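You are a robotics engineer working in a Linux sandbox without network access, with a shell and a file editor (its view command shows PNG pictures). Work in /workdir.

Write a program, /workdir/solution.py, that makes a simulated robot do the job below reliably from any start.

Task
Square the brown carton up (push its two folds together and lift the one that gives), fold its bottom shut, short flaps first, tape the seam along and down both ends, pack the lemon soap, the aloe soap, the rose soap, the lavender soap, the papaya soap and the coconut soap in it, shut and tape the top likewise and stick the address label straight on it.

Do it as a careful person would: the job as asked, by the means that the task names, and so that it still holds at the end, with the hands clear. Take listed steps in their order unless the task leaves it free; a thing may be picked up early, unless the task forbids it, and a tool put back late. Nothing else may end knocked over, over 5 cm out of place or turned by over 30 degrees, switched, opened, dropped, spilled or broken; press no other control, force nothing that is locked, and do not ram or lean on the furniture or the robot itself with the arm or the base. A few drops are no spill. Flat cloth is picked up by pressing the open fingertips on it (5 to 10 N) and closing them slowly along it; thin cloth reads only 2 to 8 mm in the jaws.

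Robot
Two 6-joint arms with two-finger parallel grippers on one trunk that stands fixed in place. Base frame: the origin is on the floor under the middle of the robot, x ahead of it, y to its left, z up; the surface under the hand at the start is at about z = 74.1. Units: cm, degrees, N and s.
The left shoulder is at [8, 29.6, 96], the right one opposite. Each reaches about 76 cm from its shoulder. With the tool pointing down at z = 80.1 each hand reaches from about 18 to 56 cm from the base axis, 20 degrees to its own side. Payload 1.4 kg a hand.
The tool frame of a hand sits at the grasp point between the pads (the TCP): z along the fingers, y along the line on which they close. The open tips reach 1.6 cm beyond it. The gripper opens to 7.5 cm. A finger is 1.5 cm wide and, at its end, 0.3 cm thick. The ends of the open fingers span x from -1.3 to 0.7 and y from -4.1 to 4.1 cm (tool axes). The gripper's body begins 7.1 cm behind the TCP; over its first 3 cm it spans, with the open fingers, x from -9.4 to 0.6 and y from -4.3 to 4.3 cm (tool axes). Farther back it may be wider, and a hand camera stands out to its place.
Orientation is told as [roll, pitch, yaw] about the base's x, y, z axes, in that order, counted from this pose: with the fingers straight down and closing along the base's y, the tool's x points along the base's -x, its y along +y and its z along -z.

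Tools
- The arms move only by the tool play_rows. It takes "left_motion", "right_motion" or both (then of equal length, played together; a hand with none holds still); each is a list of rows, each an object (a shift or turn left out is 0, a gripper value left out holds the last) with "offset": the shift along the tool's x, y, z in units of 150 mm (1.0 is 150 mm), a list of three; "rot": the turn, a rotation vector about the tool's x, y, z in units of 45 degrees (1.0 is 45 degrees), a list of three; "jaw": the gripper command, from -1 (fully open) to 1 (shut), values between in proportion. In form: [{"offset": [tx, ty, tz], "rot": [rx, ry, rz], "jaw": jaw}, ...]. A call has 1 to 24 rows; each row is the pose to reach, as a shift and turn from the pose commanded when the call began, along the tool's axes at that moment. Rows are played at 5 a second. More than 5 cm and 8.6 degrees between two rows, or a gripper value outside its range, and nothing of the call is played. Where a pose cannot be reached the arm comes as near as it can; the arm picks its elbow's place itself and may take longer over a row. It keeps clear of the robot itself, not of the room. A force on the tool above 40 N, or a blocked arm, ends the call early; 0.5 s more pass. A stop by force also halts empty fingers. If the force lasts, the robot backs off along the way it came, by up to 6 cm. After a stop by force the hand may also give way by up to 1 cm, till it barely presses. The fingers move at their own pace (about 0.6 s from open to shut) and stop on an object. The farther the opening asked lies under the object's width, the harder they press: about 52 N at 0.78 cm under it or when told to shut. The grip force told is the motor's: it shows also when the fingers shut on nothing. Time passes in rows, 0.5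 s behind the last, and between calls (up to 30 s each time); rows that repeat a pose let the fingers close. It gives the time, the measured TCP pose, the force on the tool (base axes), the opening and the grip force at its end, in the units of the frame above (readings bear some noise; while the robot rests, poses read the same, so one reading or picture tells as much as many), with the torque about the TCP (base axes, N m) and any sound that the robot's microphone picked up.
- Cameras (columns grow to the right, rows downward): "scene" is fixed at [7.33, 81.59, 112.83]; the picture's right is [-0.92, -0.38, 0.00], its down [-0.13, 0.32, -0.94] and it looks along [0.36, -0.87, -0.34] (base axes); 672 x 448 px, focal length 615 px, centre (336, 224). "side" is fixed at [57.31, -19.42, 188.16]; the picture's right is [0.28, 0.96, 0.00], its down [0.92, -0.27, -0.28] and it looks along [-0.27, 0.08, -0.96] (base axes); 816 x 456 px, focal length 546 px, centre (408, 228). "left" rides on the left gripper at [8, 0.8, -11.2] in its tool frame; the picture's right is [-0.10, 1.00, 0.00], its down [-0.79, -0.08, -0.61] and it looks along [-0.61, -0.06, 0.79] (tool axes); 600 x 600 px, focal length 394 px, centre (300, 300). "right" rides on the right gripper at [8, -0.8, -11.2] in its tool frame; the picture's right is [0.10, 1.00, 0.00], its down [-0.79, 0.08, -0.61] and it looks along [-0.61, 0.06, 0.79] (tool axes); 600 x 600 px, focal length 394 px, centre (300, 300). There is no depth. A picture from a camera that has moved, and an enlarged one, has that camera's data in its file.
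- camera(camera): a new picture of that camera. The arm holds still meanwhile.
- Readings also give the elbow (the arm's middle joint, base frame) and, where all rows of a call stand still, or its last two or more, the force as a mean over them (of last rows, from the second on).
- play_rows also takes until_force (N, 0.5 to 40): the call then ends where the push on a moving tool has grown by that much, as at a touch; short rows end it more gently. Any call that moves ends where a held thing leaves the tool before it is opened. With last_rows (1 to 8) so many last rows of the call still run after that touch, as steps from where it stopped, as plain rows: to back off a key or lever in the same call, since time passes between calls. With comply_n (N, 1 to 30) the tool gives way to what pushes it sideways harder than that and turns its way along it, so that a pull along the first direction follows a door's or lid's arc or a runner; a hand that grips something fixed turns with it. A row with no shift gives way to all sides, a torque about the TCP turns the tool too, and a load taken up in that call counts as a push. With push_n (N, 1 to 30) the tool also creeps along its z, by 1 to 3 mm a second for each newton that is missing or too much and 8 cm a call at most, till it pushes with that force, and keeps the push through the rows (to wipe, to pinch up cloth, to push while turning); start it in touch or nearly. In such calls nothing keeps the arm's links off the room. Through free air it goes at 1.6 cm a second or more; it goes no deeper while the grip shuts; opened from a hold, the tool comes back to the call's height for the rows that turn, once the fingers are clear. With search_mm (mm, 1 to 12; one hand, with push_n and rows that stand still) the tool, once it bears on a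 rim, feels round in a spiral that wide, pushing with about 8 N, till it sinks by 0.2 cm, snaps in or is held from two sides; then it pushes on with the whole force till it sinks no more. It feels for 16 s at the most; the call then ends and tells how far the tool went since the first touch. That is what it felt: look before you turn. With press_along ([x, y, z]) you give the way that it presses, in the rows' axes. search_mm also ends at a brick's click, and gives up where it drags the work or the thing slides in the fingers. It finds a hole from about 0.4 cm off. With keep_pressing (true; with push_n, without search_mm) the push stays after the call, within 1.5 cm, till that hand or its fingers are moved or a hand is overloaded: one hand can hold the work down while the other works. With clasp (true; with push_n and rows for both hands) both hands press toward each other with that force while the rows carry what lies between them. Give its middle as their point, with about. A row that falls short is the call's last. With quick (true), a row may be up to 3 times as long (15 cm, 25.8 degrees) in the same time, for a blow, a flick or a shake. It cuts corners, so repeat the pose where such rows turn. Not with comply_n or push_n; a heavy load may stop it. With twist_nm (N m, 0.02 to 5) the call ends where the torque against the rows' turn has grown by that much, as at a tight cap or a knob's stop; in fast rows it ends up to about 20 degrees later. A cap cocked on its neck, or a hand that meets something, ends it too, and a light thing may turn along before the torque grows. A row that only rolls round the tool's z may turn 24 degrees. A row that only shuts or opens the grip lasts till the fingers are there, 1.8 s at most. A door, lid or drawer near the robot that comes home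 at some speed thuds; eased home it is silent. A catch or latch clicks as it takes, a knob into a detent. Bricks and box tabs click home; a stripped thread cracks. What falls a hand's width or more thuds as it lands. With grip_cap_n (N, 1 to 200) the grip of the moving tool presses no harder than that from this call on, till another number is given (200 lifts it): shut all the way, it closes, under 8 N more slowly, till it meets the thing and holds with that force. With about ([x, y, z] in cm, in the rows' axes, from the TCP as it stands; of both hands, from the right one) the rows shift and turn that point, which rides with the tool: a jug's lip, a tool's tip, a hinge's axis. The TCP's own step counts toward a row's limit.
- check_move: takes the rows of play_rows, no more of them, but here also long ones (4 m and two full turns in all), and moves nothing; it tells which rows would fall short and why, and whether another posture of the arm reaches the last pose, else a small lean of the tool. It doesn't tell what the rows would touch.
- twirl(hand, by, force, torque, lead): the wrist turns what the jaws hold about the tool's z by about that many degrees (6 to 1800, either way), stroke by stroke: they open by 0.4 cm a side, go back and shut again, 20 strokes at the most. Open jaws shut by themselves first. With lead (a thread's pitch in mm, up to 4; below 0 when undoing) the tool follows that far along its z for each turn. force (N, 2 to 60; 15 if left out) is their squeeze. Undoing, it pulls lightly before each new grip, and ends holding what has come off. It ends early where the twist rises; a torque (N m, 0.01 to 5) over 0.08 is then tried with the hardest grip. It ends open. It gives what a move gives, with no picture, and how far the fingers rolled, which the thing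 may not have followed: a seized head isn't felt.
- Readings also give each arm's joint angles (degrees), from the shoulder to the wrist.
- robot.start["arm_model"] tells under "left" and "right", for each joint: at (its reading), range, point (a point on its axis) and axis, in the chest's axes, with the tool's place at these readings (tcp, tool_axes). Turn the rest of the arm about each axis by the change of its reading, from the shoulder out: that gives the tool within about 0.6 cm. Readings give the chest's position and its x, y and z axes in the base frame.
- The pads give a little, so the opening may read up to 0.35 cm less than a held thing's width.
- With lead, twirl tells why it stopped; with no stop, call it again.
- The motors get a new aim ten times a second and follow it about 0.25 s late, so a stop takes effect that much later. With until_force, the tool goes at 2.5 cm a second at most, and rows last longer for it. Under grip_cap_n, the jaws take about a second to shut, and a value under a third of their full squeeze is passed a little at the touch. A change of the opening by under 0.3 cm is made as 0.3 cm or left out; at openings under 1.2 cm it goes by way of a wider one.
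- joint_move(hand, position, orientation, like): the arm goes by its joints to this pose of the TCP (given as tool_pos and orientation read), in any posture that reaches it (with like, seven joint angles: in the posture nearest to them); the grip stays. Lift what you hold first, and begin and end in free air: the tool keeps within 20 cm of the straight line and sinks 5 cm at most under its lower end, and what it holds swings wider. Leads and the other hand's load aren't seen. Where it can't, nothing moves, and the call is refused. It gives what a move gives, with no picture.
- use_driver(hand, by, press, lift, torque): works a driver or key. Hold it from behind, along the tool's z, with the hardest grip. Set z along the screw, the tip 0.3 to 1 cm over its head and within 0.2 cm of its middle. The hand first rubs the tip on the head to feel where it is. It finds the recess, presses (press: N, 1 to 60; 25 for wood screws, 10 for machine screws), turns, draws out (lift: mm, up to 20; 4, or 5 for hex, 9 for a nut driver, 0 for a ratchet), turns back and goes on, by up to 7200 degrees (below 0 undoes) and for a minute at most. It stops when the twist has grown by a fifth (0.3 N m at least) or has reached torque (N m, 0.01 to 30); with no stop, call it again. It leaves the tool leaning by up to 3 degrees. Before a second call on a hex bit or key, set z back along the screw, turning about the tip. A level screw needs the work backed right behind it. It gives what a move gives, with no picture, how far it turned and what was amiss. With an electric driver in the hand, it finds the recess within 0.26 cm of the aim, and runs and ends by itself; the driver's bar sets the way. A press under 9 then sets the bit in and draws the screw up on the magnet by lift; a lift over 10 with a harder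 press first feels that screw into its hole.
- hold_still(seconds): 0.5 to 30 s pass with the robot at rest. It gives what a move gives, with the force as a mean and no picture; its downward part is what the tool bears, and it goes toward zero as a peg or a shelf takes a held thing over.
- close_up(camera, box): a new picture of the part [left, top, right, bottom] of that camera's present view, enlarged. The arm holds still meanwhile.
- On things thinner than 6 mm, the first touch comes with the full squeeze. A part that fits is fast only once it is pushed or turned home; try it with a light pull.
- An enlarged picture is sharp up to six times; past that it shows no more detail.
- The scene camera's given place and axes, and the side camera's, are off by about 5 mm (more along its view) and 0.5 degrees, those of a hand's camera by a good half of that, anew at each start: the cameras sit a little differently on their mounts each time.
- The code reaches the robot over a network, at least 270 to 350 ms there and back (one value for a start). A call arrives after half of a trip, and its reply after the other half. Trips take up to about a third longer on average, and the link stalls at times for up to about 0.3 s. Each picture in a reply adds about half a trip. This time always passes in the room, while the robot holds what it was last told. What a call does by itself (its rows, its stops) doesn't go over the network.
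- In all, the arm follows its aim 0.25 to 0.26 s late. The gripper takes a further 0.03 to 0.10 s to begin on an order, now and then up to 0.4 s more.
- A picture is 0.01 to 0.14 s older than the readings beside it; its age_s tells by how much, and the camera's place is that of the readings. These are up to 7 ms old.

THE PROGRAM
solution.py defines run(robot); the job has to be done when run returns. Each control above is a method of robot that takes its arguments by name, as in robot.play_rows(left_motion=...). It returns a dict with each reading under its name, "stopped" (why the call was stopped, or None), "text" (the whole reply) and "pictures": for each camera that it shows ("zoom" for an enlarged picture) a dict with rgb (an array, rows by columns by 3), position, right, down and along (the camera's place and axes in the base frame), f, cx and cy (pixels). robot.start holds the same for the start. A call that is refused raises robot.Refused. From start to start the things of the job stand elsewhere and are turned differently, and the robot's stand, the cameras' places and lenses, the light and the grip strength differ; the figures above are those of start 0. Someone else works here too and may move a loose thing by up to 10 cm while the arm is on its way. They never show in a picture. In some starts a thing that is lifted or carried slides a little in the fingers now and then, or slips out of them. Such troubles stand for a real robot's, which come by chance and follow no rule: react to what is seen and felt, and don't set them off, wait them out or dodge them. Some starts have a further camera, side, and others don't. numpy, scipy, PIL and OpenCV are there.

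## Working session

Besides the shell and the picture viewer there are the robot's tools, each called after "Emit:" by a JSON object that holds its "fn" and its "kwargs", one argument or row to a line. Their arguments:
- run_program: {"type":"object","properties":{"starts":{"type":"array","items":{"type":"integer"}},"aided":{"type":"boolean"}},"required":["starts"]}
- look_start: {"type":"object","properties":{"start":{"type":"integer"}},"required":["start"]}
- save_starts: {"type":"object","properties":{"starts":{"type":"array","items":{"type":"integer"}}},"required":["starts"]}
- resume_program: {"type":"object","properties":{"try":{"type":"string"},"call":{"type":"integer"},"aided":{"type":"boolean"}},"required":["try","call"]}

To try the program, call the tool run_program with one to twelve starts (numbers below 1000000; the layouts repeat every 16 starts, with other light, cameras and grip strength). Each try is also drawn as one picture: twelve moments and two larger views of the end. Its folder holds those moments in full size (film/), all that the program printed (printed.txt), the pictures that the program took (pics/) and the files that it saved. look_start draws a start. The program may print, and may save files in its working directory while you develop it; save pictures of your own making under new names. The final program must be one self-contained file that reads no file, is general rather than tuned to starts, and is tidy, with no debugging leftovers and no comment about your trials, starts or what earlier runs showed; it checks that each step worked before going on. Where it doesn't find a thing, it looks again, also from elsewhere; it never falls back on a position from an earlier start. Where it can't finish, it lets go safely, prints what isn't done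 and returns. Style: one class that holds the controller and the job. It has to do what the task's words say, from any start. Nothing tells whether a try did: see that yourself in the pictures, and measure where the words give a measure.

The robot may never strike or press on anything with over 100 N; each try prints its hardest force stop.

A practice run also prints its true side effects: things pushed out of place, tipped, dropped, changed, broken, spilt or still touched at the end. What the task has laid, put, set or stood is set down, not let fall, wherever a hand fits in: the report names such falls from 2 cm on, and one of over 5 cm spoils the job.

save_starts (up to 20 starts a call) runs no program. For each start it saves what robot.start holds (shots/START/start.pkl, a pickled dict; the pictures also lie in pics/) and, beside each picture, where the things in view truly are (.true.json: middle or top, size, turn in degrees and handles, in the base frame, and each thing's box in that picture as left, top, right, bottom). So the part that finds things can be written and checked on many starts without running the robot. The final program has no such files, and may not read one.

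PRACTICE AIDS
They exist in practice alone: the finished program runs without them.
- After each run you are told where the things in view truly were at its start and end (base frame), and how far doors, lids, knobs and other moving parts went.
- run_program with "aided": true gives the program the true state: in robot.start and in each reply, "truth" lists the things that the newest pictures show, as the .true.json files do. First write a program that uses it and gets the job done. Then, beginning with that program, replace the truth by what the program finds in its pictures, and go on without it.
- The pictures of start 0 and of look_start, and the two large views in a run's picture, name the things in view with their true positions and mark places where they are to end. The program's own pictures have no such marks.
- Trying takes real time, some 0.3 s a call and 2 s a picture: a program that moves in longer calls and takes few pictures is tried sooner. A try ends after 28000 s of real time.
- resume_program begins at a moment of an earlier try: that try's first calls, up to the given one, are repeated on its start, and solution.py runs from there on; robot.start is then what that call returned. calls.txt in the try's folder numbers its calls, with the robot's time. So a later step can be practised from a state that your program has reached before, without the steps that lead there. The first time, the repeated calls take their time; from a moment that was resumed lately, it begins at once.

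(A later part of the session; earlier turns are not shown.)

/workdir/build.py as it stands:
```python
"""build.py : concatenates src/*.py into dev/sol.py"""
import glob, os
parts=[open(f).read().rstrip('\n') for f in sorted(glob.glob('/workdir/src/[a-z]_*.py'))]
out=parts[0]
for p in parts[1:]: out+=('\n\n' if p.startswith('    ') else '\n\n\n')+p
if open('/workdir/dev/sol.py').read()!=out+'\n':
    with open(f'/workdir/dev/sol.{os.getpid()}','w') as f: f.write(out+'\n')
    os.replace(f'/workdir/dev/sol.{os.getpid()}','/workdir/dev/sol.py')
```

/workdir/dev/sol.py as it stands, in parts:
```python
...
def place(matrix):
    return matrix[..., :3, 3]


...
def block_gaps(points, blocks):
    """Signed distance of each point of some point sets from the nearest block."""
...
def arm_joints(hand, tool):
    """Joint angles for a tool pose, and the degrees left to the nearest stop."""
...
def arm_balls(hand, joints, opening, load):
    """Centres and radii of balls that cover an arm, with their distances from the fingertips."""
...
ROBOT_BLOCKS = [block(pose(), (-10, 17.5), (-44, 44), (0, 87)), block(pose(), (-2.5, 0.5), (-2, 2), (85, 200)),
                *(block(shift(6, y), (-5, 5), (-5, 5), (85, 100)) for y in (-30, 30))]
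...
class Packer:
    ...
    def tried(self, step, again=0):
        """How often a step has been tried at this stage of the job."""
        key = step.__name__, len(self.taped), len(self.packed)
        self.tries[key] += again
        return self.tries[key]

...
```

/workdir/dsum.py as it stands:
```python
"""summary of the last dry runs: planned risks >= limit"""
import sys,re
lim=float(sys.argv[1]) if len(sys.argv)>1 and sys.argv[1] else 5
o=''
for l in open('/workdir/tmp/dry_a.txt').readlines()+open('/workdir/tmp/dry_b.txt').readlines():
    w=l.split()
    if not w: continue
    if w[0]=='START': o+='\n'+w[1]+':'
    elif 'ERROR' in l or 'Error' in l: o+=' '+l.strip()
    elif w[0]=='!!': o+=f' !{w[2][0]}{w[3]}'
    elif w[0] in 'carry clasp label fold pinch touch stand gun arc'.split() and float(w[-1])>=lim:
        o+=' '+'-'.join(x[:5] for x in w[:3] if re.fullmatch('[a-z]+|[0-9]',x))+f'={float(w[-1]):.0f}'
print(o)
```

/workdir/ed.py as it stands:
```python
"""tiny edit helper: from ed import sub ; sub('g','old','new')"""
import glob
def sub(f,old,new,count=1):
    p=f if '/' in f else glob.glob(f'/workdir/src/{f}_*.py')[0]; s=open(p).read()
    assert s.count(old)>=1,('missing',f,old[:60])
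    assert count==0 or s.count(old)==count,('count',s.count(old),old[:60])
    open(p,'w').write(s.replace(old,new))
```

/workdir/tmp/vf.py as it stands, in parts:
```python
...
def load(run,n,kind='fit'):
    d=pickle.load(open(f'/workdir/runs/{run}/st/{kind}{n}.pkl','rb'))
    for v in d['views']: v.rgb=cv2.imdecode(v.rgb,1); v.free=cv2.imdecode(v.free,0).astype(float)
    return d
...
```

```bash
cd /workdir && cat src/d_*.py; cat final.py; cat dev/exp_full.py; cat dev/hook.py; cat dev/wrapper.py
```

```text
# Pictures. A view has the camera's name, rgb, colour cast, frame (x right, y down), f, centre and the map "free".

def told_frame(picture):
    axes = np.c_[picture["right"], picture["down"], picture["along"]]
    return pose(picture["position"], Rotation.from_matrix(axes).as_matrix())


def project(view, points):
    local = (np.asarray(points) - place(view.frame)) @ view.frame[:3, :3]
    depth = local[..., 2:]
    return np.where(depth > 1, local[..., :2] / np.maximum(depth, 1) * view.f + view.centre, -1e4)


def rays(view, pixels):
    """Directions in the camera's axes."""
    return unit(vec(*np.moveaxis(pixels - view.centre, -1, 0), view.f))


def pick(image, pixels, *layers):
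    """The image's values at these pixels; beyond it, those of its rim."""
    columns, rows = np.moveaxis(np.rint(pixels).astype(int), -1, 0)
    return image[(np.clip(rows, 0, image.shape[0] - 1), np.clip(columns, 0, image.shape[1] - 1), *layers)]


def first_hit(eye, points, blocks):
    """The share of the way from the eye to each point at which a block is met."""
    points = np.swapaxes(points - eye, -1, -2).astype(np.float32)
    nearest = np.full(points.shape[:-2] + points.shape[-1:], 999, np.float32)
    for middle, half in blocks:
        back = np.swapaxes(middle[..., :3, :3], -1, -2).astype(np.float32)
        pace = 1 / (back @ points + np.float32(1e-9))
        level = back @ (place(middle) - eye).astype(np.float32)[..., None] * pace
        margin = np.abs((half - 0.04).astype(np.float32)[..., None] * pace)
        enter, leave = (level - margin).max(-2), (level + margin).min(-2)
        nearest = np.where((enter < leave) & (enter > 0), np.minimum(enter, nearest), nearest)
    return nearest


def free_range(view, blocks, balls=np.zeros((0, 4)), hulls=()):
    """How far each pixel sees before it meets a block or a ball; zero in the hulls of some sets of points."""
    height, width = view.rgb.shape[:2]
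    eye = place(view.frame)
    sights = rays(view, vec(*np.meshgrid(np.arange(2, width, 4), np.arange(2, height, 4)))) @ view.frame[:3, :3].T
    passing = sights @ (balls[:, :3] - eye).T
    met = (passing > 0) & (norm(balls[:, :3] - eye)**2 - passing**2 < balls[:, 3]**2)
    free = np.minimum(np.where(met, passing, 999).min(-1, initial=999), first_hit(eye, eye + sights, blocks))
    free = cv2.resize(free.astype(np.float32), (width, height), interpolation=cv2.INTER_NEAREST)
    for points in hulls:
        cv2.fillConvexPoly(free, cv2.convexHull(project(view, points).astype(np.int32)), 0)
    free[[0, -1]] = free[:, [0, -1]] = 0
    return cv2.erode(free, np.ones((11, 11)))


def hidden_by(view, blocks):
    return SimpleNamespace(**{**vars(view), "free": np.minimum(view.free, free_range(view, blocks) + 2)})


def gripper_hulls(opening):
    finger = np.array([(x, opening / 2 + y, z) for back, thick, z in ((-1.3, 0.4, 1.7), (-9.4, 3.1, -7))
                       for x in (back, 0.7) for y in (0, thick)])
    return finger, finger * vec(1, -1, 1), vec(*np.meshgrid((-10, 0.8), (-9, 9), (-6.1, -11))).reshape(8, 3)


def match_features(views):
    """Spots that show in two views: the views' numbers and the rays to them."""
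    sift, features, matches = cv2.SIFT_create(1500, contrastThreshold=0.01), [], []
    for index, view in enumerate(views):
        grey = cv2.cvtColor(view.rgb, cv2.COLOR_RGB2GRAY)
        grey = cv2.convertScaleAbs(grey, alpha=240 / max(np.percentile(grey, 99), 60))
        spots, looks = sift.detectAndCompute(grey, (view.free > 200).astype(np.uint8))
        if len(spots) > 20:
            features.append((index, rays(view, np.array([spot.pt for spot in spots])), unit(np.sqrt(looks))))
    for (i, rays_i, looks_i), (j, rays_j, looks_j) in combinations(features, 2):
        unlike = 1 - looks_i @ looks_j.T
        best, second = np.partition(unlike, 1, axis=1)[:, :2].T
        partner = unlike.argmin(1)
        good = (best < 0.62 * second) & (unlike.argmin(0)[partner] == np.arange(len(partner)))
        if good.sum() >= 8 and apart(views[i].told, views[j].told)[0] > 1:
            matches += [(i, j, a, b) for a, b in zip(rays_i[good], rays_j[partner[good]])]
    return [np.array(column) for column in zip(*matches)]


def true_frame(view, errors):
    frame = view.told @ nudge(errors)
    return true_tool(view.camera, view.tool, errors) @ inverse(view.tool) @ frame if view.camera in SIDE else frame


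def adjust(views):
    """Finds the cameras' errors under which the rays to matching spots meet, and sets the views' frames.

    Gives the errors by camera, the places of the spots, and how many of them bear out each camera.
    """
    first, second, first_rays, second_rays = match_features(views)
    cameras = sorted({view.camera for view in views})
    sizes = np.r_[np.concatenate([ERROR_SIZES * (1 if camera in SIDE else 1.5) for camera in cameras]),
                  np.tile(JOINT_PLAY, len(views))]
    spread = np.zeros((len(views), 18, len(sizes)))
    for index, view in enumerate(views):
        spread[index] = np.eye(18, len(sizes), 18 * cameras.index(view.camera))
        spread[index, 6:12] += np.eye(6, len(sizes), 18 * len(cameras) + 6 * index)

    def sights(frames, others):
        return (apply(frames[first], first_rays) - place(frames[first]), place(frames[first]),
                apply(others[second], second_rays) - place(others[second]), place(others[second]))

    def misses(frames, others):
        a, start, b, other_start = sights(frames, others)
        line = unit(other_start - start)
        return 400 * (np.cross(a, b) * line).sum(-1) / (np.hypot(norm(np.cross(a, line)), norm(np.cross(b, line))) + 1e-9)

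    values, rows = np.zeros(len(sizes)), np.arange(len(first))
    for pixels in (30, 20, 12, 8, 5, 3, 2, 1.5, 1, 1, 0.8, 0.8, 0.8):
        *nudged, frames = np.stack([true_frame(view, errors + 1e-3 * np.eye(19, 18))
                                    for view, errors in zip(views, spread @ values)], 1)
        miss, slopes = misses(frames, frames), np.zeros((len(first), len(views), 18))
        for index, moved in enumerate(nudged):
            slopes[rows, first, index] = (misses(moved, frames) - miss) / 1e-3
            slopes[rows, second, index] = (misses(frames, moved) - miss) / 1e-3
        slopes = slopes.reshape(len(first), -1) @ spread.reshape(-1, len(sizes))
        weighted = slopes.T / (pixels + miss**2 / pixels)**2
        values -= np.linalg.solve(weighted @ slopes + np.diag(sizes**-2), weighted @ miss + values / sizes**2)
    for view, frame in zip(views, frames):
        view.frame = frame
    a, start, b, other_start = sights(frames, frames)
    across = np.cross(a, b)
    depth = (np.cross(other_start - start, b) * across).sum(-1) / (norm(across)**2 + 1e-12)
    good = (np.abs(miss) < 0.8) & (depth > 10) & (depth < 250 * norm(across))
    names = np.array([view.camera for view in views])
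    support = {camera: (names[np.r_[first[good], second[good]]] == camera).sum() for camera in cameras}
    return dict(zip(cameras, values[:18 * len(cameras)].reshape(-1, 18))), (start + depth[:, None] * a)[good], support


# Finding things. A shape is a list of blocks. Its marks are points in a block's own measure, -1 to 1 each way:
# (block, point, axis, weight) on an edge that runs along that axis, or (block, point, colour, weight) on a face.

COLOURS = {  # hue, saturation and brightness, each from and to
    "lemon": (40, 72, 30, 110, 55, 110), "aloe": (80, 150, 18, 110, 35, 110), "rose": (-48, 6, 12, 50, 55, 110),
    "lavender": (238, 297, 11, 110, 42, 110), "papaya": (18, 42, 42, 110, 58, 110), "coconut": (-99, 399, -9, 19, 60, 110),
    "paper": (-99, 399, -9, 21, 58, 110), "red": (-16, 14, 42, 110, 30, 110), "tape": (19, 40, 53, 110, 20, 110),
    "dark": (-99, 399, -9, 30, -9, 46), "card": (18, 48, 20, 110, 12, 110)}


def colour_map(view, colour):
    """From 0 to 1, how well each pixel has this colour."""
    if colour not in view.maps:
        hue, saturation, value = cv2.split(cv2.cvtColor(
            (cv2.GaussianBlur(view.rgb, (0, 0), 1) / view.cast / 255).astype(np.float32), cv2.COLOR_RGB2HSV))
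        channels = (hue + 60) % 360 - 60, 100 * saturation, 100 * np.minimum(value, 1)
        view.maps[colour] = np.prod([np.clip(0.5 + np.minimum(channel - low, high - channel) / 8, 0, 1) for channel, (low, high)
                                     in zip(channels, np.reshape(COLOURS[colour], (3, 2)))], 0).astype(np.float16)
    return view.maps[colour]


def edge_map(view):
    """For each of twelve directions, the distance in half pixels to the nearest straight edge that runs so."""
    if "edges" not in view.maps:
        light, *tints = cv2.split(cv2.cvtColor(view.rgb.astype(np.float32) / 255, cv2.COLOR_RGB2Lab))
        channels = [light * 2.55] + [128 + 3 * (cv2.GaussianBlur(tint, (0, 0), 1) - 10) for tint in tints]
        detector = cv2.createLineSegmentDetector(scale=0.7, quant=0.8)
        found = [detector.detect(np.clip(channel, 0, 255).astype(np.uint8))[0] for channel in channels]
        lines = np.concatenate([np.zeros((0, 2, 2))] + [part.reshape(-1, 2, 2) for part in found if part is not None])
        runs = lines[:, 1] - lines[:, 0]
        layers = []
        for direction in range(0, 180, 15):
            chosen = (np.abs(wrap(atan2d(runs[:, 1], runs[:, 0]) - direction, 180)) < 13) & (norm(runs) > 14)
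            drawing = cv2.polylines(np.ones(light.shape, np.uint8), list(np.rint(lines[chosen]).astype(np.int32)), False, 0)
            layers.append(np.minimum(2 * np.minimum(cv2.distanceTransform(drawing, cv2.DIST_L2, 3), 200), 255).astype(np.uint8))
        view.maps["edges"] = np.stack(layers, -1)
    return view.maps["edges"]


def best_views(views, centre, reach, count=7):
    """The views of hand cameras that together show a level square best, and those of the fixed cameras."""
    points = centre + vec(*np.meshgrid(*[np.linspace(-reach, reach, 7)] * 2), 0).reshape(-1, 3)
    cover = np.array([(pick(view.free, project(view, points)) > norm(points - place(view.frame)))
                      * unit(place(view.frame) - points)[:, 2] * (view.camera in SIDE) for view in views])
    chosen, need = [view for view in views if view.camera not in SIDE], np.ones(len(points))
    for _ in range(min(count, len(views) - len(chosen))):
        index = np.argmax(cover @ need)
        chosen.append(views[index])
        need, cover[index] = need * (1 - 0.6 * cover[index]), -1
    return chosen


def line_marks(index, start, end, count, weight=1.0, colour=None):
    """Marks spread along a line: an edge, or a stripe of a colour."""
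    kind = colour or int(np.argmax(np.abs(np.subtract(end, start))))
    return [(index, mix(vec(*start), vec(*end), (step + 0.5) / count), kind, weight) for step in range(count)]


def agreement(views, blocks, marks, blur):
    """For a stack of shapes and each mark: in how many views it can be seen, and in how many it is borne out."""
    index, spots, kinds, _ = map(list, zip(*marks))
    frames = np.stack(np.broadcast_arrays(*[middle @ pose(axes=half[..., None] * np.eye(3)) for middle, half in blocks]), -3)
    points = apply(frames[..., index, :, :], np.array(spots))
    edges = [number for number, kind in enumerate(kinds) if kind not in COLOURS]
    runs = unit(np.swapaxes(frames, -1, -2)[..., :3][..., [index[n] for n in edges], [kinds[n] for n in edges], :])
    seen, borne = 0.0, 0.0
    for view in views:
        eye, pixels = place(view.frame), project(view, points)
        distance = norm(points - eye)
        shown = (pick(view.free, pixels) > distance).astype(float)
        if not shown.any():
            continue
        shown *= first_hit(eye, points, blocks) > 1
        proof = np.zeros(shown.shape)
        for colour in COLOURS.keys() & set(kinds):
            chosen = [kind == colour for kind in kinds]
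            proof[..., chosen] = pick(colour_map(view, colour), pixels[..., chosen, :])
        if edges:
            size = distance[..., edges] / view.f
            run = project(view, points[..., edges, :] + 0.1 * runs) - pixels[..., edges, :]
            layer = np.rint(atan2d(run[..., 1], run[..., 0]) / 15).astype(int) % 12
            proof[..., edges] = 1 / (1 + (pick(edge_map(view), pixels[..., edges, :], layer) / 2 / (blur / size + 0.5))**2)
            shown[..., edges] *= np.minimum(10 * norm(run) * size, 1)
        seen, borne = seen + shown, borne + shown * proof
    return seen + np.zeros(points.shape[:-1]), borne + np.zeros(points.shape[:-1])


def fit(views, shape, marks, guess, spans):
    """The values, within spans of a guess, for which a shape agrees best with the views, and the share of it borne out.

    The first four values are x, y, z and yaw.
    """
    guess = np.array(guess, float)
    low, high, tries = guess - spans, guess + spans, int(np.clip(spans[0] * spans[1] * spans[3] / 3, 600, 20000))
    weights = np.array([mark[3] for mark in marks])

    def scores(trials, blur):
        parts = np.array_split(trials.reshape(-1, len(low)), 1 + trials.size // len(low) * len(marks) // 60000)
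        seen, borne = np.concatenate([np.array(agreement(views, shape(*part.T), marks, blur)) @ weights for part in parts], 1)
        merit = (borne - 0.3 * seen) / (seen + weights.sum())
        return merit.reshape(trials.shape[:-1]) - (((trials - guess) / (high - low + 1e-9))**2).sum(-1) / 200

    trials = mix(guess, RANDOM.uniform(low, high, (tries, len(low))), np.linspace(0, 3, tries)[:, None])
    best = trials[np.argsort(-scores(trials, 1.2))]
    for blur, keep in zip(np.geomspace(1.2, 0.15, 26), np.geomspace(16, 1, 26).astype(int)):
        parents = best[:keep, None]
        size = (len(parents), 160 // keep, len(low))
        steps = RANDOM.normal(size=size) * (high - low) * blur / 12 * RANDOM.lognormal(0, 1, size[:2])[..., None]
        trials = parents + steps * (RANDOM.random(size) < 0.5)
        trials = np.clip(np.where(RANDOM.random(size) < 0.3 / len(low), RANDOM.uniform(low, high, size), trials), low, high)
        trials[:, 0] = parents[:, 0]
        rated = scores(trials, blur)
        best = trials[np.arange(len(trials)), rated.argmax(1)][np.argsort(-rated.max(1))]
    seen, borne = agreement(views, shape(*best[0]), marks, 0.3)
    return best[0], borne @ weights / max(seen @ weights, 0.3 * weights.sum())


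def carton_marks(flaps):
    """The free edges of long flaps don't show once they are shut."""
    marks = []
    for index, name in enumerate(carton_blocks(pose(), 90, np.zeros((2, 4)))):
        for side in (-1, 1):
            marks += line_marks(index, (-1, side, 0), (1, side, 0), 2, 0.5, "card")
            if name in range(4):
                marks += line_marks(index, (side, -1, -1), (side, -1, 1), 3, 0.7)
                marks += line_marks(index, (-1, -1, side), (1, -1, side), 4, 0.7)
            else:
                marks += line_marks(index, (-1, side, 1), (1, side, 1), 4 * (name[1] in SHORT or flaps[name] < 85), 0.8)
                marks += [(index, vec(side, face, up), 2, 0.6) for face, up in ((1, -0.7), (-1, -0.2), (1, 0.3), (-1, 0.8))]
    return marks


def rim_marks(index, along, across, weight=1.0):
    """The four edges of a block's upper face."""
    return [mark for side in (-1, 1) for mark in line_marks(index, (-1, side, 1), (1, side, 1), along, weight)
            + line_marks(index, (side, -1, 1), (side, 1, 1), across, weight)]


def soap_marks(name):
    marks = rim_marks(0, 4, 3)
    for side in (-1, 1):
        marks += line_marks(0, (0.48 * side, -1, 1), (0.48 * side, 1, 1), 3, 0.2 if name == "coconut" else 1)
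        marks += line_marks(0, (0.75 * side, -1, 1), (0.75 * side, 1, 1), 3, 2, name)
        marks += line_marks(0, (0.39 * side, -1, 1), (0.39 * side, 1, 1), 3, 0.7, "paper")
    return marks


def paper_marks():
    return rim_marks(0, 6, 5) + [mark for side in (-0.93, 0.93) for mark in line_marks(0, (-1, side, 1), (1, side, 1), 5, 1, "paper")]


def gun_marks():
    marks = rim_marks(0, 5, 1, 0.6) + line_marks(2, (0, -0.5, 1), (0, 0.5, 1), 2, 1, "dark")
    for side in (-0.6, 0.6):
        marks += line_marks(0, (-1, side, 1), (1, side, 1), 6, 1, "red")
    for radius, colour in ((0.4, "red"), (0.83, "red"), (1.08, "tape"), (1.33, "tape")):
        marks += [(1, vec(radius * cosd(angle), radius * sind(angle), 1), colour, 0.6) for angle in range(0, 360, 45)]
    return marks


MODELS = {"label": (label_shape, paper_marks()), "leaflet": (leaflet_shape, paper_marks()), "gun": (gun_shape, gun_marks()),
          "soap board": (board_shape, rim_marks(0, 8, 8)), "tool board": (board_shape, rim_marks(0, 8, 8)),
          "table edge": (table_shape, line_marks(0, (-1, -1, 1), (-1, 1, 1), 30)),
          **{name: (soap_shape, soap_marks(name)) for name in SOAPS}}
"""final.py [OUT] : dev/sol.py without the dev lines"""
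import re, sys
exec(open('/workdir/build.py').read())
lines=[l for l in open('/workdir/dev/sol.py') if not re.match(r"\s*self\.(log|shot|sought|fitted|gun_log)\(",l)]
open(sys.argv[1] if len(sys.argv)>1 else '/workdir/solution.py','w').write(''.join(lines))
from hook import *
def run(robot):
    s=Dev(robot)
    if s.dry: s.begin(); s.plan_gun(); s.work()
    else: s.run()
"""dev subclass: logging, truth, resume"""
import os, sys, pickle, time, re, types
exec(open('/workdir/build.py').read())
from sol import *
import sol
np.set_printoptions(precision=1, suppress=True, linewidth=200, legacy='1.25')
WN=['front','left','back','right']
class Dev(Packer):
    def __init__(s, robot, resume=None):
        s.n=0; s.truth={}; s.fresh={}; s.logf=open('log.txt','w'); s.dry=getattr(robot,'start').get('dry',False); s.cpu=time.process_time()
        for d in ('st','im'): os.makedirs(d,exist_ok=True)
        if resume:
            s.robot=robot; s.__dict__.update(pickle.load(open(f'/workdir/runs/{resume[0]}/st/{resume[1]}.pkl','rb'))); s.n=resume[1]
            s.fixed=pickle.load(open(f'/workdir/runs/{resume[0]}/st/fixed.pkl','rb'))
            if not s.dry: s.read(robot.start)
            s.troubles=(RuntimeError,robot.Refused)
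            s.load={h:NO_LOAD if isinstance(l,tuple) or l.name is None else l for h,l in s.load.items()}
            for k,v in dict(strays=set(),doubts=[],taped=[],packed=[],labelled=False,tries=Counter(),upset=False).items(): s.__dict__.setdefault(k,v)
        else: super().__init__(robot)
        pickle.dump(s.fixed,open('st/fixed.pkl','wb'))
        s.cams={c:{k:(v if k!='rgb' else v.shape) for k,v in p.items()} for c,p in s.fixed.items()}
    def log(s,*a):
        print(*([f'#{s.n}'] if str(a[0]) in('STEP','TROUBLE') else []),*a,file=sys.stdout if s.dry else s.logf,flush=True)
    def read(s,r):
        super().read(r)
        if r.get('truth'):
            new={t['name']:t for t in r['truth']}
            if r.get('pictures'): s.fresh={**s.fresh,**new} if getattr(s,'looked',0) else new; s.truth.update(new)
        s.looked=bool(r.get('pictures'))
    def save(s):
        pickle.dump({k:v for k,v in s.__dict__.items() if k not in('robot','logf','dry','cpu','last','log','fixed','troubles')},open(f'st/{s.n}.pkl','wb'))
    def where(s):
        f=sys._getframe(2); o=[]
        while f and len(o)<2:
            if f.f_code.co_name not in('call','play','played','move','<module>','<listcomp>','<dictcomp>'): o.append(f'{f.f_code.co_name}')
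            f=f.f_back
        return '<'.join(o)
    def call(s,name,**kw):
        s.save(); r=super().call(name,**kw); s.n+=1; s.last=r
        if name not in('play_rows','camera','close_up'): s.log(f'#{s.n}',name,s.extra(r))
        return r
    def extra(s,r):
        return ' '.join(l for l in r['text'].split('\n') if not l.startswith(('left_','right_','chest','clock','left joints','right joints','stops so')))[:150]
    def play(s,paths,**kw):
        for h,p in paths.items():
            q,m=arm_joints(h,np.array(p))
            if m.min()<2: s.log('  !! margin',h,round(m.min(),1),q[m.argmin()])
        s.heard0=s.heard
        B=[arm_balls(h,arm_joints(h,np.array(paths.get(h,[s.aim[h]])))[0],s.opening[h],np.zeros((0,4))) for h in SIDE]
        G=(norm(B[0][0][:,:,None]-B[1][0][:,None])-B[0][1][:,None]-B[1][1]).min()
        if G<1: s.log('  !! gap','arms',round(G,1))
        try: super().play(paths)
        finally: s.played(paths)
    def played(s,paths):
        r=getattr(s,'last',dict(text=''))
        if s.dry: s.at=dict(s.aim); s.reading=dict(s.command); s.width=dict(s.opening)
        o=f"#{s.n} t{r.get('clock',0):.0f} {s.where()}"
        for h in paths:
            o+=f" |{h[0].upper()} {place(s.at[h])}"+(f" q{arm_joints(h,s.at[h])[0].round()}" if s.dry else f" e{place(s.at[h])-place(s.aim[h])} F{s.force[h].round().astype(int)} w{s.width[h]:.1f}")
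        s.log(re.sub(r'\[ +','[',re.sub(r' +',' ',o)),re.sub('heard:.*','',s.extra(r)),s.heard[len(s.heard0):].replace('heard:',';')); s.save()
    def true_carton(s,guess=None):
        """(pose, shear, flaps) fitted to the newest truth"""
        T=s.fresh; flaps=s.flaps.copy(); shear=s.shear; P={}
        for n,t in T.items():
            w=n.split()
            if n=='brown carton': P[FRONT]=t['centre']
            elif n.endswith(' wall'): P[WN.index(w[2])]=t['centre']; shear=180-t['now'] if w[2]=='back' else t['now']
            elif n.endswith(' flap'): k=(int(w[3]=='top'),WN.index(w[2])); P[k]=t['centre']; flaps[k]=t['now']
        M=carton_blocks(pose(),shear,flaps)
        if len(P)<3: return s.carton,shear,flaps
        a=np.array([place(M[k][0]) for k in P]); b=np.array(list(P.values()))
        R=Rotation.align_vectors(b-b.mean(0),a-a.mean(0))[0].as_matrix()
        return pose(b.mean(0)-R@a.mean(0),R),shear,flaps
    def describe(s,C,shear,flaps,known=None):
        f=lambda e:' '.join(f'{flaps[e][w]:.0f}' if known is None or f"brown carton {WN[w]} {('bottom','top')[e]} flap" in known else '?' for w in range(4))
        return f"C{place(C)} u{heading(C):.0f} z{C[2,:3]*57.3} sh{shear:.0f} bot[{f(0)}] top[{f(1)}]"
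    def keep(s,p,cam,tag):
        name=f'im/{s.n:03d}_{cam}_{tag}'
        cv2.imwrite(name+'.png',p['rgb'][:,:,::-1])
        pickle.dump(dict(cam={k:v for k,v in p.items() if k!='rgb' and np.size(v)<100},truth=s.fresh,at=dict(s.at),width=dict(s.width),carton=s.true_carton() if s.fresh else None),open(name+'.pkl','wb'))
    def shot(s,cam,at=None,radius=20,tag='',take=False):
        if s.dry: s.n+=1; return
        if cam=='side' and cam not in s.cams: cam='scene'
        if cam in SIDE or radius is None: p=s.call('camera',camera=cam)['pictures'][cam]
        else:
            at=place(s.carton)+3*Z if at is None else at
            c=s.cams[cam]; d=np.asarray(at)-c['position']; z=d@c['along']
            u=c['cx']+c['f']*(d@c['right'])/z; v=c['cy']+c['f']*(d@c['down'])/z
            H,W=c['rgb'][:2]; h=min(c['f']*radius/z,H/2); w=h*W/H
            u=np.clip(u,w,W-w); v=np.clip(v,h,H-h)
            p=s.call('close_up',camera=cam,box=[int(u-w),int(v-h),int(u+w),int(v+h)])['pictures']['zoom']
        s.keep(p,cam,tag)
        if s.fresh:
            st=s.true_carton(); g=s.fresh.get('red tape gun')
            if take: s.carton,s.shear,s.flaps=st
            s.log(f'#{s.n} shot {cam} {tag}:',s.describe(*st,s.fresh) if st[0] is not None else '',f"G{g['centre']} y{g['yaw']} t{g['tilt']}" if g and g['tilt']>1 else '',*[f"{n}{t['centre']}{t.get('size','')}" for n,t in s.fresh.items() if 'tape' in n and 'gun' not in n])
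        s.save(); return p
    def true_gun(s):
        g=s.truth['red tape gun']
        if s.load['right'].name!='gun': return pose(g['handles'][0],turn(z=g['yaw']))
        G=s.at['right']@inverse(s.load['right'].grasp)
        if s.dry: return G
        G=pose(g['handles'][0],G)
        def res(w):
            T=G@turn(*w)
            return np.r_[(apply(T,(9.3,1.8,0))-g['centre'])/.05,(np.degrees(np.arccos(T[2,2]))-g['tilt'])/.3,wrap(heading(T)-g['yaw'])*norm(T[:2,0])/.3,w/10]
        return G@turn(*least_squares(res,np.zeros(3)).x)
    gauge=np.zeros(3); lean_on_truth=False
    def pack_views(s,views,tag):
        out=[]
        for v in views:
            out.append(SimpleNamespace(**{**v.__dict__,'maps':{},'rgb':cv2.imencode('.png',v.rgb)[1],'free':cv2.imencode('.png',np.minimum(v.free,255).astype(np.uint8))[1]}))
        return out
    def see(s,camera,*a,**k):
        if s.dry: return None
        v=super().see(camera,*a,**k); s.save(); v.n=s.n; return v
    def true_thing(s,name):
        t=s.truth.get({'gun':'red tape gun','label':'address label'}.get(name,name+' soap'))
        if t is None: return None
        if name=='gun': return np.r_[t['handles'][0]+s.gauge+vec(.45,.15,0)@turn(z=t['yaw'])[:3,:3].T,t['yaw']]
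        return np.r_[t['centre']+s.gauge+Z*(t['size'][2]/2 if name in SOAPS else -.15),t['yaw']+90]
    def sought(s,name,values,quality,views):
        t=s.true_thing(name)
        s.log(f'#{s.n} SEEK',name,values,f'q{quality:.2f}','' if t is None else f'err{values[:3]-t[:3]} {wrap(values[3]-t[3],180):.1f}')
        if len(views)<12: pickle.dump(dict(views=s.pack_views(views,name),name=name,values=values,true=t),open(f'st/seek{s.n}.pkl','wb'))
    def seek(s,name,views,guess,spans):
        if s.dry: return s.note(name,guess)
        return super().seek(name,views,guess,spans)
    def fit_carton(s,views,spans):
        if s.dry: s.doubts=[]; return True
        s._before=(s.carton,s.shear,s.flaps.copy(),spans,s.upper() if spans[5] else None)
        ok=super().fit_carton(views,spans)
        return ok or bool(s.truth and s.lean_on_truth)
    def fitted(s,views,quality):
        st=None; o=''
        if s.truth:
            fresh=s.fresh
            if 'leaflet' not in s.found: s.fresh=s.truth
            st=s.true_carton(); s.fresh=fresh
            if 'leaflet' not in s.found: s.gauge=place(s.carton)-place(st[0]); s.log('gauge',s.gauge)
            st=(pose(s.gauge)@st[0],*st[1:]); d,a=apart(st[0],s.carton); end=s._before[4]
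            df=np.zeros(0) if end is None else (s.flaps-st[2])[end]
            o=f'err{place(s.carton)-place(st[0])} {a:.1f} sh{s.shear-st[1]:.0f} f{df.round()}'
            if d>1.2 or a>5 or abs(s.shear-st[1])>6 or (abs(df)>15).any():
                o+=' BAD'
                if s.lean_on_truth: s.carton,s.shear,s.flaps=st
        s.log(f'#{s.n} FIT q{quality:.2f}',s.describe(s.carton,s.shear,s.flaps),o)
        pickle.dump(dict(views=s.pack_views(views,''),before=s._before,after=(s.carton,s.shear,s.flaps),true=st),open(f'st/fit{s.n}.pkl','wb')); s.save()
    def begin(s):
        """survey + finding; in dry runs the stored result"""
        if s.dry:
            s.__dict__.update(pickle.load(open(f"/workdir/tmp/found{s.robot.start['number']}.pkl",'rb')))
            for h in SIDE: s.reading[h]=s.command[h]=s.at[h]=s.aim[h]=s.rest(h)
        else: s.find_things(s.survey())
        s.choose_station(); s.log('station',place(s.station)[:2],round(heading(s.station)),place(s.packing_spot)[:2]); s.save()
    def why(s,hand,tools,other=None,panels=None):
        c,r,_=s.balls(hand,tools); c2,r2,_=s.balls(OTHER[hand],other); q,m=arm_joints(hand,tools)
        g={n:(block_gaps(c,b)-r).min() for n,b in {**s.furniture,'robot':ROBOT_BLOCKS,'table':[s.top()]}.items()}
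        g['arms']=(norm(c[...,:,None,:]-c2[...,None,:,:])-r[:,None]-r2).min(); g['carton']=(block_gaps(c,panels or s.panels())-r).min()
        return f"m{m.min():.0f}@{m.argmin()}{q[m.argmin()].round()} "+' '.join(f'{n} {v:.1f}' for n,v in g.items() if v<2)
    def resisted(s,*a): return 9 if s.dry else super().resisted(*a)
    def lost(s,*a): return not s.dry and super().lost(*a)
    def check_roller(s,*a): return s.dry or super().check_roller(*a)
    def holds(s,*a): return s.dry or super().holds(*a)
    def gun_log(s,track):
        if s.dry: s.heard='rip'+' snap'*(track[0] in CUTS); return
        if not s.truth: return
        S=s.seam(); log=s.log; s.log=lambda *a:0; s.shot('scene',apply(S,(track[-1][0],0,0)),12,'tape'); del s.log
        st=s.true_carton(); old=s.carton; s.carton=st[0]; T=s.seam(); s.carton=old
        g=inverse(T)@s.true_gun()@shift(.45,.15)
        s.log(f'#{s.n} GUN',vec(*track[-1]),'roller',apply(g,ROLLER),'believed',apply(inverse(S)@s.at['right']@inverse(s.load['right'].grasp),ROLLER),'slope',round(atan2d(-g[2,0],-g[0,0])),'axis',g[[0,2],2]*57,'carton moved',place(T)+s.gauge-place(S),round(heading(T)-heading(S)))
import sys; sys.path.insert(0,'/workdir/dev'); sys.dont_write_bytecode=True
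def run(robot):
    import exp, shutil, traceback
    shutil.copy('/workdir/dev/exp.py','exp_copy.py')
    exp.run(robot)
```

```bash
cd /workdir && cat dryall.sh lg.sh tr.sh mk.py; cat dev/dry.py; df -h . | tail -1; du -sh runs
```

```text
#!/bin/bash
# dryall.sh PATTERN : dry run of all layouts; matching log lines joined per layout
export OMP_NUM_THREADS=1; cd /workdir; python3 build.py
DRY=a python3 dev/dry.py ${A:-0 1 2 3 4 5 6 7} > tmp/dry_a.txt 2>&1 &
DRY=b python3 dev/dry.py ${B:-8 9 10 11 12 13 14 15} > tmp/dry_b.txt 2>&1; wait
python3 dsum.py "$1"
#!/bin/bash
# lg.sh RUNDIR FROM [TO] [PATTERN-to-drop] : compact log lines between two call numbers
d=$(ls -d /workdir/runs/$1* | tail -1)
awk -v a=$2 -v b=${3:-9999} '{ if (match($0,/^#[0-9]+/)) n=substr($0,2,RLENGTH-1)+0; if (n>=a && n<=b) print }' $d/log.txt | grep -vE "${4:-travel<|hold_still|settle<}" | sed -E 's/ +/ /g; s/\[ /[/g; s/ \]/]/g; s/([0-9])\.([] ])/\1\2/g; s/-0([] ])/0\1/g; s/ (top|bot)\[(\? \? \? \?|0 0 0 0)\]//g; s/ z\[0 0 -?57.3\]//; s/ f\[\]//; s/<run//' | cut -c1-${CUT:-200}
#!/bin/bash
# tr.sh RUN [K] [LINES] [drop] : the log lines before the K-th TROUBLE
/workdir/lg.sh $1 0 9999 "${4:-hold_still}" | sed -E 's/ (bot|top)\[90 90 90 90\]//; s/<attempt//; s/ t[0-9]+ / /' | awk -v k=${2:-1} '{print} /TROUBLE/{if(++c==k) exit}' | tail -${3:-8}
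"""mk.py RUN CALL [code] : exp.py = the job resumed from that call (or the given code)"""
import sys
open('/workdir/dev/exp.py','w').write(f"from hook import *\ndef run(robot):\n    s=Dev(robot,('{sys.argv[1]}',{sys.argv[2]}))\n    "+(sys.argv[3] if len(sys.argv)>3 else 's.work()')+'\n')
"""dry.py START : run exp.py against a fake robot (commands are reached exactly); prints the log"""
import sys, os, json, glob, pickle, time, numpy as np
sys.path.insert(0,'/workdir/dev'); sys.dont_write_bytecode=True
D='/workdir/tmp/dry'+os.environ.get('DRY',''); os.makedirs(D,exist_ok=True); os.chdir(D)
from hook import *
def start(i):
    i%=16
    st=pickle.load(open(f'/workdir/shots/{i}/start.pkl','rb')); T={}
    for f in glob.glob(f'/workdir/shots/{i}/pics/*.true.json'):
        for t in json.load(open(f))['things']: T[t['name']]=t
    l=T['address label']; yaw=l['yaw']+90
    T['red tape gun']=dict(name='red tape gun',yaw=yaw,tilt=0,centre=[0,0,0],handles=[apply(pose(l['centre'],turn(z=yaw)),(-11.2,12,-4.6)).tolist()])
    st['truth']=list(T.values()); st['dry']=True; st['number']=i
    class R:
        start=st; Refused=KeyError
        def __getattr__(s,n): return lambda **k: dict(text='',stopped=None)
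    return R()
if __name__=='__main__':
    import exp
    for a in sys.argv[1:]:
        t=time.time(); print('START',a)
        try: exp.run(start(int(a)))
        except RuntimeError as e: print('ERROR',e)
        print('start',a,'took',round(time.time()-t,1))
/dev/vda        252G  9.9G   72G  13% /
8.2G	runs
```

```bash
cd /workdir && grep -n "TROUBLE" runs/084_start52/log.txt | head -20; CUT=220 ./tr.sh 084_start52 2 7; echo; CUT=220 ./tr.sh 084_start52 3 7
```

```text
77:#93 TROUBLE stopped in row 11 (left hand): the force on the tool passed its limit at 45 N (the readings are from after the stop); the commanded pose is now the measured one
103:#118 TROUBLE stopped in row 12 (left hand): the force on the tool passed its limit at 46 N (the readings are from after the stop); the commanded pose is now the measured one
129:#143 TROUBLE stopped in row 12 (left hand): the force on the tool passed its limit at 43 N (the readings are from after the stop); the commanded pose is now the measured one
620:#695 TROUBLE stopped in row 3 (left hand): the held thing left the tool; the commanded pose is now the measured one
623:#696 TROUBLE stopped in row 1 (left hand): the held thing left the tool; the commanded pose is now the measured one
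635:#710 TROUBLE a pose is out of reach
683:#762 TROUBLE the fingers missed the coconut
707:#790 TROUBLE stopped in row 1 (left hand): the held thing left the tool; the commanded pose is now the measured one
718:#804 TROUBLE a pose is out of reach
#114 open_tube |L [40.8 13.4 77.1] e[4.2 6.9 -1.7] F[5 24 10] w0.0 |R [34.7 -23.7 76.8] e[-4.9 -11.2 -2.6] F[-5 -24 5] w0.0 
#115 open_tube |R [35 -23.6 79.6] e[-4.6 -11 -3] F[-5 -24 3] w0.0 
#116 shot scene pop: C[38.6 -5.5 77.3] u81 z[-4.3 57.1 0] sh2 bot[? 0 ? 0] top[? 0 ? 0] 
#117 follow<open_tube |L [41 14 77] e[0.8 2.2 -1] F[2 6 2] w0.0 |R [34.7 -22.4 86.6] e[-1.8 -5.3 -1.1] F[-2 -10 2] w0.0 
gave 10.56373834658665 5.701841759996818
#118 follow<open_tube |L [41.4 13.5 76.9] e[1.2 1.7 -1.1] F[1 -1 1] w0.0 |R [34.4 -22.9 89.1] e[-2.2 -5.8 1.4] F[0 0 0] w0.0 stopped in row 12 (left hand): the force on the tool passed its limit at 46 N (the reading
#118 TROUBLE stopped in row 12 (left hand): the force on the tool passed its limit at 46 N (the readings are from after the stop); the commanded pose is now the measured one

#139 open_tube |L [41.4 12.4 77.1] e[4.6 7.1 -1.6] F[4 23 7] w0.0 |R [34.6 -24.5 76.9] e[-4.9 -10.8 -2.5] F[-7 -24 3] w0.0 
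#140 open_tube |R [34.9 -24.4 79.6] e[-4.6 -10.6 -3] F[-5 -25 1] w0.0 
#141 shot scene pop: C[38.7 -6.3 77.2] u80 z[-4 57.2 0] sh2 bot[? 0 ? 0] top[? ? ? 0] 
#142 follow<open_tube |L [41.7 13.1 77] e[1.1 2.4 -1] F[1 8 2] w0.0 |R [34.5 -23.1 86.6] e[-1.9 -5 -1.1] F[-3 -10 1] w0.0 
gave 10.178423950774382 6.222184841703365
#143 follow<open_tube |L [42 12.3 76.9] e[1.4 1.7 -1.1] F[1 1 1] w0.0 |R [34.2 -23.8 89.2] e[-2.3 -5.7 1.4] F[0 0 0] w0.0 stopped in row 12 (left hand): the force on the tool passed its limit at 43 N (the readings a
#143 TROUBLE stopped in row 12 (left hand): the force on the tool passed its limit at 43 N (the readings are from after the stop); the commanded pose is now the measured one
```

```bash
cd /workdir && cat tmp/b1.py tmp/q.py
```

```text
import sys; sys.path.insert(0,'/workdir/dev')
from hook import *
run=sys.argv[1]
for n in map(int,sys.argv[2:]):
    d=pickle.load(open(f'/workdir/runs/{run}/st/{n}.pkl','rb'))
    for k in('reading','at'):
        q=arm_joints('right',d[k]['right'])[0]
        c,r,_=arm_balls('right',q,d['opening']['right'],np.zeros((0,4)))
        g=np.array([block_gaps(c,[b])-r for b in ROBOT_BLOCKS])
        print(n,k,q,place(d[k]['right']),[(j,int(g[j].argmin()),round(float(g[j].min()),1),c[g[j].argmin()]) for j in (0,2)])
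import sys; sys.path.insert(0,'/workdir/dev')
from hook import *
run=sys.argv[1]
for n in range(int(sys.argv[2]),int(sys.argv[3])+1):
    try: d=pickle.load(open(f'/workdir/runs/{run}/st/{n}.pkl','rb'))
    except Exception: continue
    h=sys.argv[4] if len(sys.argv)>4 else 'left'
    a,b=arm_joints(h,d['command'][h])[0],arm_joints(h,d['reading'][h])[0]
    print(n,'cmd',a,'lag',b-a,'P',place(d['command'][h]),place(d['reading'][h]),'F',d['force'][h])
```

```bash
cd /workdir && CUT=260 ./lg.sh 084_start52 690 712 hold_still; grep -n "" runs/084_start52/calls.txt | sed -n 708,712p | cut -c1-400; python3 tmp/q.py 084_start52 708 711
```

```text
#690 SEEK papaya [24.6 33.9 79.1 -15.1 4.4] q0.99 err[0 -0.1 0] -0.1
#691 t1525 steer<pick_up |L [22.4 34.7 82.5] e[0.2 0 0.2] F[1 1 0] w6.3 
#692 t1526 steer<pick_up |L [22.4 34.6 80.7] e[0.2 0 0.2] F[-1 0 1] w6.3 
#693 t1528 pick_up<take_soap |L [22.3 34.7 79.3] e[0.1 0 0.2] F[1 0 1] w6.3 
#694 t1530 grip<pick_up |L [22.3 34.7 79.2] e[0.1 0 0.2] F[0 0 4] w4.5 
#695 t1532 pick_up<take_soap |L [22 34.6 81.7] e[-0.2 -0.1 2.6] F[-1 0 0] w0.0 stopped in row 3 (left hand): the held thing left the tool; the commanded pose is now the measured one 
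#695 TROUBLE stopped in row 3 (left hand): the held thing left the tool; the commanded pose is now the measured one
#695 STEP recover
#696 t1533 withdraw<free_hand |R [28.6 -31.9 101.6] e[-0.4 0 0.5] F[0 0 0] w0.0 stopped in row 1 (left hand): the held thing left the tool; the commanded pose is now the measured one 
#696 TROUBLE stopped in row 1 (left hand): the held thing left the tool; the commanded pose is now the measured one
#696 STEP recover
#697 t1534 withdraw<free_hand |R [27.8 -32 106.7] e[-0.1 0 -0.3] F[0 1 -1] w0.0 
#698 t1537 withdraw<free_hand |L [21.8 34.8 89.5] e[-0.3 -0.1 -0.4] F[0 0 -1] w0.0 
#699 joint_move 
#701 t1546 travel<look_for |L [15.8 40.5 93.4] e[0.1 0.3 0] F[1 -1 0] w0.0 
#704 t1557 travel<look_for |L [18.3 24 93.8] e[0 -0.3 -0.1] F[0 1 0] w0.0 
#706 t1560 travel<look_for |L [21.8 30.5 97.3] e[0.1 0 -0.2] F[0 -1 -1] w0.0 
#707 SEEK papaya [24.2 34 79.5 -14.3 4.4] q0.99 err[0 0 0.3] 0.7
#708 joint_move 
#709 t1567 travel<look_at_carton |R [27.4 -20.3 100.9] e[0 0 0] F[0 -1 -1] w0.0 
#710 t1570 travel<look_at_carton |L [16 26.4 93.1] e[-5.7 -4.1 -4.5] F[0 1 0] w0.0 left hand out of reach, approached as far as the arm can: row 12 (row 12: the arm would meet the robot's body; short by 0.7 cm and 7.0 degrees) 
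#710 TROUBLE a pose is out of reach
#710 STEP recover
#711 t1572 withdraw<free_hand |R [26.7 -22 105] e[-0.1 0.2 -0.1] F[-1 2 -1] w0.0 
#712 t1574 withdraw<free_hand |L [16.7 26.7 97.9] e[0 0.4 0] F[-1 1 -2] w0.0 
708:708 1562.2 s joint_move
709:709 1567.1 s play_rows
710:710 1570.5 s play_rows
711:711 1572.2 s play_rows
712:712 1573.9 s play_rows
708 cmd [ 33.4 -30.5 133.   77.2 108.9 -75.8] lag [ 0.4  0.9  0.3 -0.3  0.5  0.2] P [21.9 30.8 97.6] [22.  30.8 97.3] F [-0.6  0.3 -0.8]
709 cmd [ 33.4 -30.5 133.   77.2 108.9 -75.8] lag [ 0.4  0.9  0.3 -0.3  0.5  0.2] P [21.9 30.8 97.6] [22.  30.8 97.3] F [ 0.4 -0.9 -0.7]
710 cmd [ 14.6 -28.5 137.6  70.1  80.9 -12.7] lag [ 1.6 -0.1 -0.8  0.9  2.6 -5.5] P [15.8 25.7 92.8] [16.1 26.5 93.1] F [ 0.2  0.8 -0.2]
711 cmd [ 14.6 -28.5 137.6  70.1  80.9 -12.7] lag [ 1.7 -0.1 -0.8  0.8  2.7 -5.4] P [15.8 25.7 92.8] [16.1 26.5 93.1] F [ 0.1 -0.6 -0.4]
```

```bash
cd /workdir && cat > tmp/b2.py <<'E'
import sys; sys.path.insert(0,'/workdir/dev')
from hook import *
run=sys.argv[1]; h=sys.argv[2]
for n in map(int,sys.argv[3:]):
    d=pickle.load(open(f'/workdir/runs/{run}/st/{n}.pkl','rb'))
    for k in('command','reading','at'):
        q=arm_joints(h,d[k][h])[0]
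        c,r,_=arm_balls(h,q,d['opening'][h],np.zeros((0,4)))
        g=np.array([block_gaps(c,[b])-r for b in ROBOT_BLOCKS])
        print(n,k,q,place(d[k][h]),[(j,int(g[j].argmin()),round(float(g[j].min()),1),c[g[j].argmin()]) for j in (0,3)])
E
python3 tmp/b2.py 084_start52 left 701 704 706 710 804; grep -h "robot's body" runs/08[34]*/log.txt | cut -c1-200
```

```text
701 command [-100.1   -4.5  141.3   78.2   60.    62.7] [16.1 40.  93.5] [(0, 23, 4.0, array([ 7. , 43.3, 92.3])), (3, 29, 3.9, array([ 4.4, 41. , 95.7]))]
701 reading [-99.8  -4.9 141.   77.6  59.5  62.7] [16.2 40.3 93.5] [(0, 23, 4.1, array([ 7.1, 43.6, 92.4])), (3, 29, 4.2, array([ 4.5, 41.3, 95.7]))]
701 at [-101.1   -4.2  140.8   77.3   60.    60.4] [15.8 40.5 93.4] [(0, 23, 3.9, array([ 6.7, 43.9, 92.2])), (3, 25, 4.3, array([ 9.2, 41.4, 99.7]))]
704 command [ 73.5   1.2 135.7  77.9 122.6 -24.4] [18.5 24.6 94.1] [(0, 23, 4.1, array([14. , 16.1, 92.4])), (3, 24, 3.7, array([12.6, 19.4, 99. ]))]
704 reading [ 73.    1.2 135.1  77.4 122.  -24. ] [18.5 24.4 94. ] [(0, 23, 4.2, array([14.2, 15.7, 92.5])), (3, 24, 4.0, array([12.7, 19.2, 98.9]))]
704 at [ 74.1   1.6 134.9  77.2 121.4 -23.3] [18.3 24.  93.8] [(0, 23, 4.1, array([13.8, 15.4, 92.4])), (3, 24, 4.2, array([12.4, 18.9, 98.8]))]
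706 command [ 33.4 -30.5 133.   77.2 108.9 -75.8] [21.9 30.8 97.6] [(0, 13, 9.6, array([21.6, 30.3, 96.2])), (3, 39, 3.9, array([  1.7,  32.8, 108.1]))]
706 reading [ 33.8 -29.6 133.3  76.9 109.5 -75.5] [22.  30.8 97.3] [(0, 13, 9.4, array([21.7, 30.3, 96. ])), (3, 39, 4.0, array([  1.9,  32.7, 108.2]))]
706 at [ 35.1 -30.2 133.5  77.1 109.4 -74.9] [21.8 30.5 97.3] [(0, 13, 9.3, array([21.5, 30. , 96. ])), (3, 39, 3.9, array([  1.9,  32.9, 108.1]))]
710 command [ 14.6 -28.5 137.6  70.1  80.9 -12.7] [15.8 25.7 92.8] [(0, 0, 4.2, array([15.8, 25.8, 91.7])), (3, 38, 2.5, array([  8.2,  31.7, 104.5]))]
710 reading [ 16.2 -28.6 136.8  71.   83.5 -18.2] [16.1 26.5 93.1] [(0, 0, 4.5, array([16.1, 26.6, 92. ])), (3, 38, 2.9, array([  9. ,  32.9, 104.9]))]
710 at [ 17.  -29.6 137.1  70.8  83.6 -18.1] [16.  26.4 93.1] [(0, 0, 4.5, array([16.1, 26.5, 92. ])), (3, 38, 2.8, array([  8.8,  32.9, 104.8]))]
804 command [  6.7 -28.  137.1  69.3  77.3 -11. ] [16.6 25.9 93.1] [(0, 0, 4.4, array([16.6, 25.8, 91.9])), (3, 38, 2.4, array([  8.2,  31.3, 104.4]))]
804 reading [  9.2 -28.1 135.9  70.3  80.8 -18. ] [16.9 26.9 93.3] [(0, 0, 4.7, array([17. , 26.9, 92.2])), (3, 38, 2.8, array([  9. ,  32.9, 104.8]))]
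804 at [  9.7 -29.2 136.3  70.1  80.8 -18.2] [16.9 26.8 93.4] [(0, 0, 4.7, array([16.9, 26.8, 92.2])), (3, 38, 2.6, array([  8.8,  33. , 104.6]))]
#104 t230 settle<steer |L [23.2 -7.5 90.7] e[0.5 -0.4 0.7] F[0 0 -1] w6.0 left hand out of reach, approached as far as the arm can: row 1 (row 1: the arm would meet the robot's body; short by 0.5 cm a
#105 t232 settle<steer |L [23.1 -7.5 90.7] e[0.7 -0.6 1. ] F[0 -1 0] w6.0 left hand out of reach, approached as far as the arm can: row 1 (row 1: the arm would meet the robot's body; short by 0.4 cm a
#315 t689 steer<pick_up |R [21.5 -44.2 81. ] e[0.2 -0.1 1.2] F[1 0 0] w5.5 right hand out of reach, approached as far as the arm can: row 2 (row 2: the arm would meet the robot's body; short by 0.9 cm
#316 t690 settle<steer |R [21.5 -44.2 81. ] e[0.2 -0.2 2.1] F[0 -1 0] w5.5 right hand out of reach, approached as far as the arm can: row 1 (row 1: the arm would meet the robot's body; short by 0.9 cm
#317 t691 settle<steer |R [21.5 -44.2 81. ] e[0.2 -0.4 2.9] F[0 0 0] w5.5 right hand out of reach, approached as far as the arm can: row 1 (row 1: the arm would meet the robot's body; short by 0.9 cm 
#321 t695 pick_up<take_gun |R [21.5 -44.2 81. ] e[0.2 -0.4 2.9] F[-1 0 1] w5.5 right hand out of reach, approached as far as the arm can: row 1 (row 1: the arm would meet the robot's body; short by 0.
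#334 t714 steer<pick_up |R [21.6 -44.3 80.7] e[0.2 -0.1 0.7] F[0 0 0] w5.5 right hand out of reach, approached as far as the arm can: row 2 (row 2: the arm would meet the robot's body; short by 0.5 cm
#335 t715 settle<steer |R [21.6 -44.3 80.7] e[0.3 -0.3 1.4] F[0 0 2] w5.5 right hand out of reach, approached as far as the arm can: row 1 (row 1: the arm would meet the robot's body; short by 0.7 cm 
#336 t716 settle<steer |R [21.6 -44.3 80.7] e[0.5 -0.4 2.1] F[0 0 1] w5.5 right hand out of reach, approached as far as the arm can: row 1 (row 1: the arm would meet the robot's body; short by 0.8 cm 
#340 t720 pick_up<take_gun |R [21.6 -44.3 80.7] e[0.5 -0.4 4. ] F[-1 0 1] w5.5 right hand out of reach, approached as far as the arm can: row 1 (row 1: the arm would meet the robot's body; short by 0.
#710 t1570 travel<look_at_carton |L [16. 26.4 93.1] e[-5.7 -4.1 -4.5] F[0 1 0] w0.0 left hand out of reach, approached as far as the arm can: row 12 (row 12: the arm would meet the robot's body; short
#804 t1782 travel<look_at_carton |L [16.9 26.8 93.4] e[-6.5 -5.3 -5.3] F[0 0 1] w0.0 left hand out of reach, approached as far as the arm can: row 1 (row 1: the arm would meet the robot's body; short 
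#166 t386 travel<stand_up |L [24.3 44.9 91.2] e[0.1 2.3 -3.7] F[-1 0 -1] w6.0 left hand out of reach, approached as far as the arm can: row 2 (row 2: the arm would meet the robot's body; short by 1.1 
#166 TROUBLE stopped in row 2 (left hand): the arm was blocked (arm near the robot's body); the commanded pose is now the measured one
#992 t2123 travel<seek |L [7. 40.2 93.7] e[2. -3.6 -0.2] F[0 0 0] w0.0 left hand out of reach, approached as far as the arm can: row 1 (row 1: the arm would meet the robot's body; short by 0.2 cm and 
#999 t2140 travel<look_for |L [5. 40.7 93.6] e[-5.5 -4. -1.6] F[1 -1 0] w0.0 left hand out of reach, approached as far as the arm can: row 23 (row 23: the arm would meet the robot's body; short by 0.3
#1044 t2264 travel<pick_up |L [2.1 44.2 87.8] e[-0.3 1.2 0.4] F[0 1 0] w6.5 left hand out of reach, approached as far as the arm can: row 8 (row 8: the arm would meet the robot's body; short by 0.8 cm
```

```bash
cd /workdir && cat > tmp/e1.py <<'E'
import sys; sys.path.insert(0,'/workdir')
from ed import sub
sub('c',"(-5, 5), (-5, 5), (85, 100))","(-5, 6), (-5.5, 5.5), (85, 102.5))")
sub('b',"for length in (14, 20)]","for length in (16.5, 21)]")
sub('m',"if self.tried(step, 1) > 8:","if self.tried(step, 1) > (20 if self.upset else 8):")
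sub('f',"""        x, y, _, *others = self.found[name]
""","""        x, y, height, *others = self.found[name]
""")
sub('f',"""(18, 18, 3.5, 180, 0.05)[:3 + len(others)])
""","""(18, 18, 3.5, 180, 0.05)[:3 + len(others)])
        if abs(self.found[name][2] - height) < 0.6:
            self.found[name][2] = height
""")
E
python3 tmp/e1.py; A="4 6" B="12 8" ./dryall.sh 2>&1 | cut -c1-400
```

```text
4: ERROR open_tube keeps failing
6: ERROR open_tube keeps failing
12: ERROR open_tube keeps failing
8: ERROR open_tube keeps failing
```

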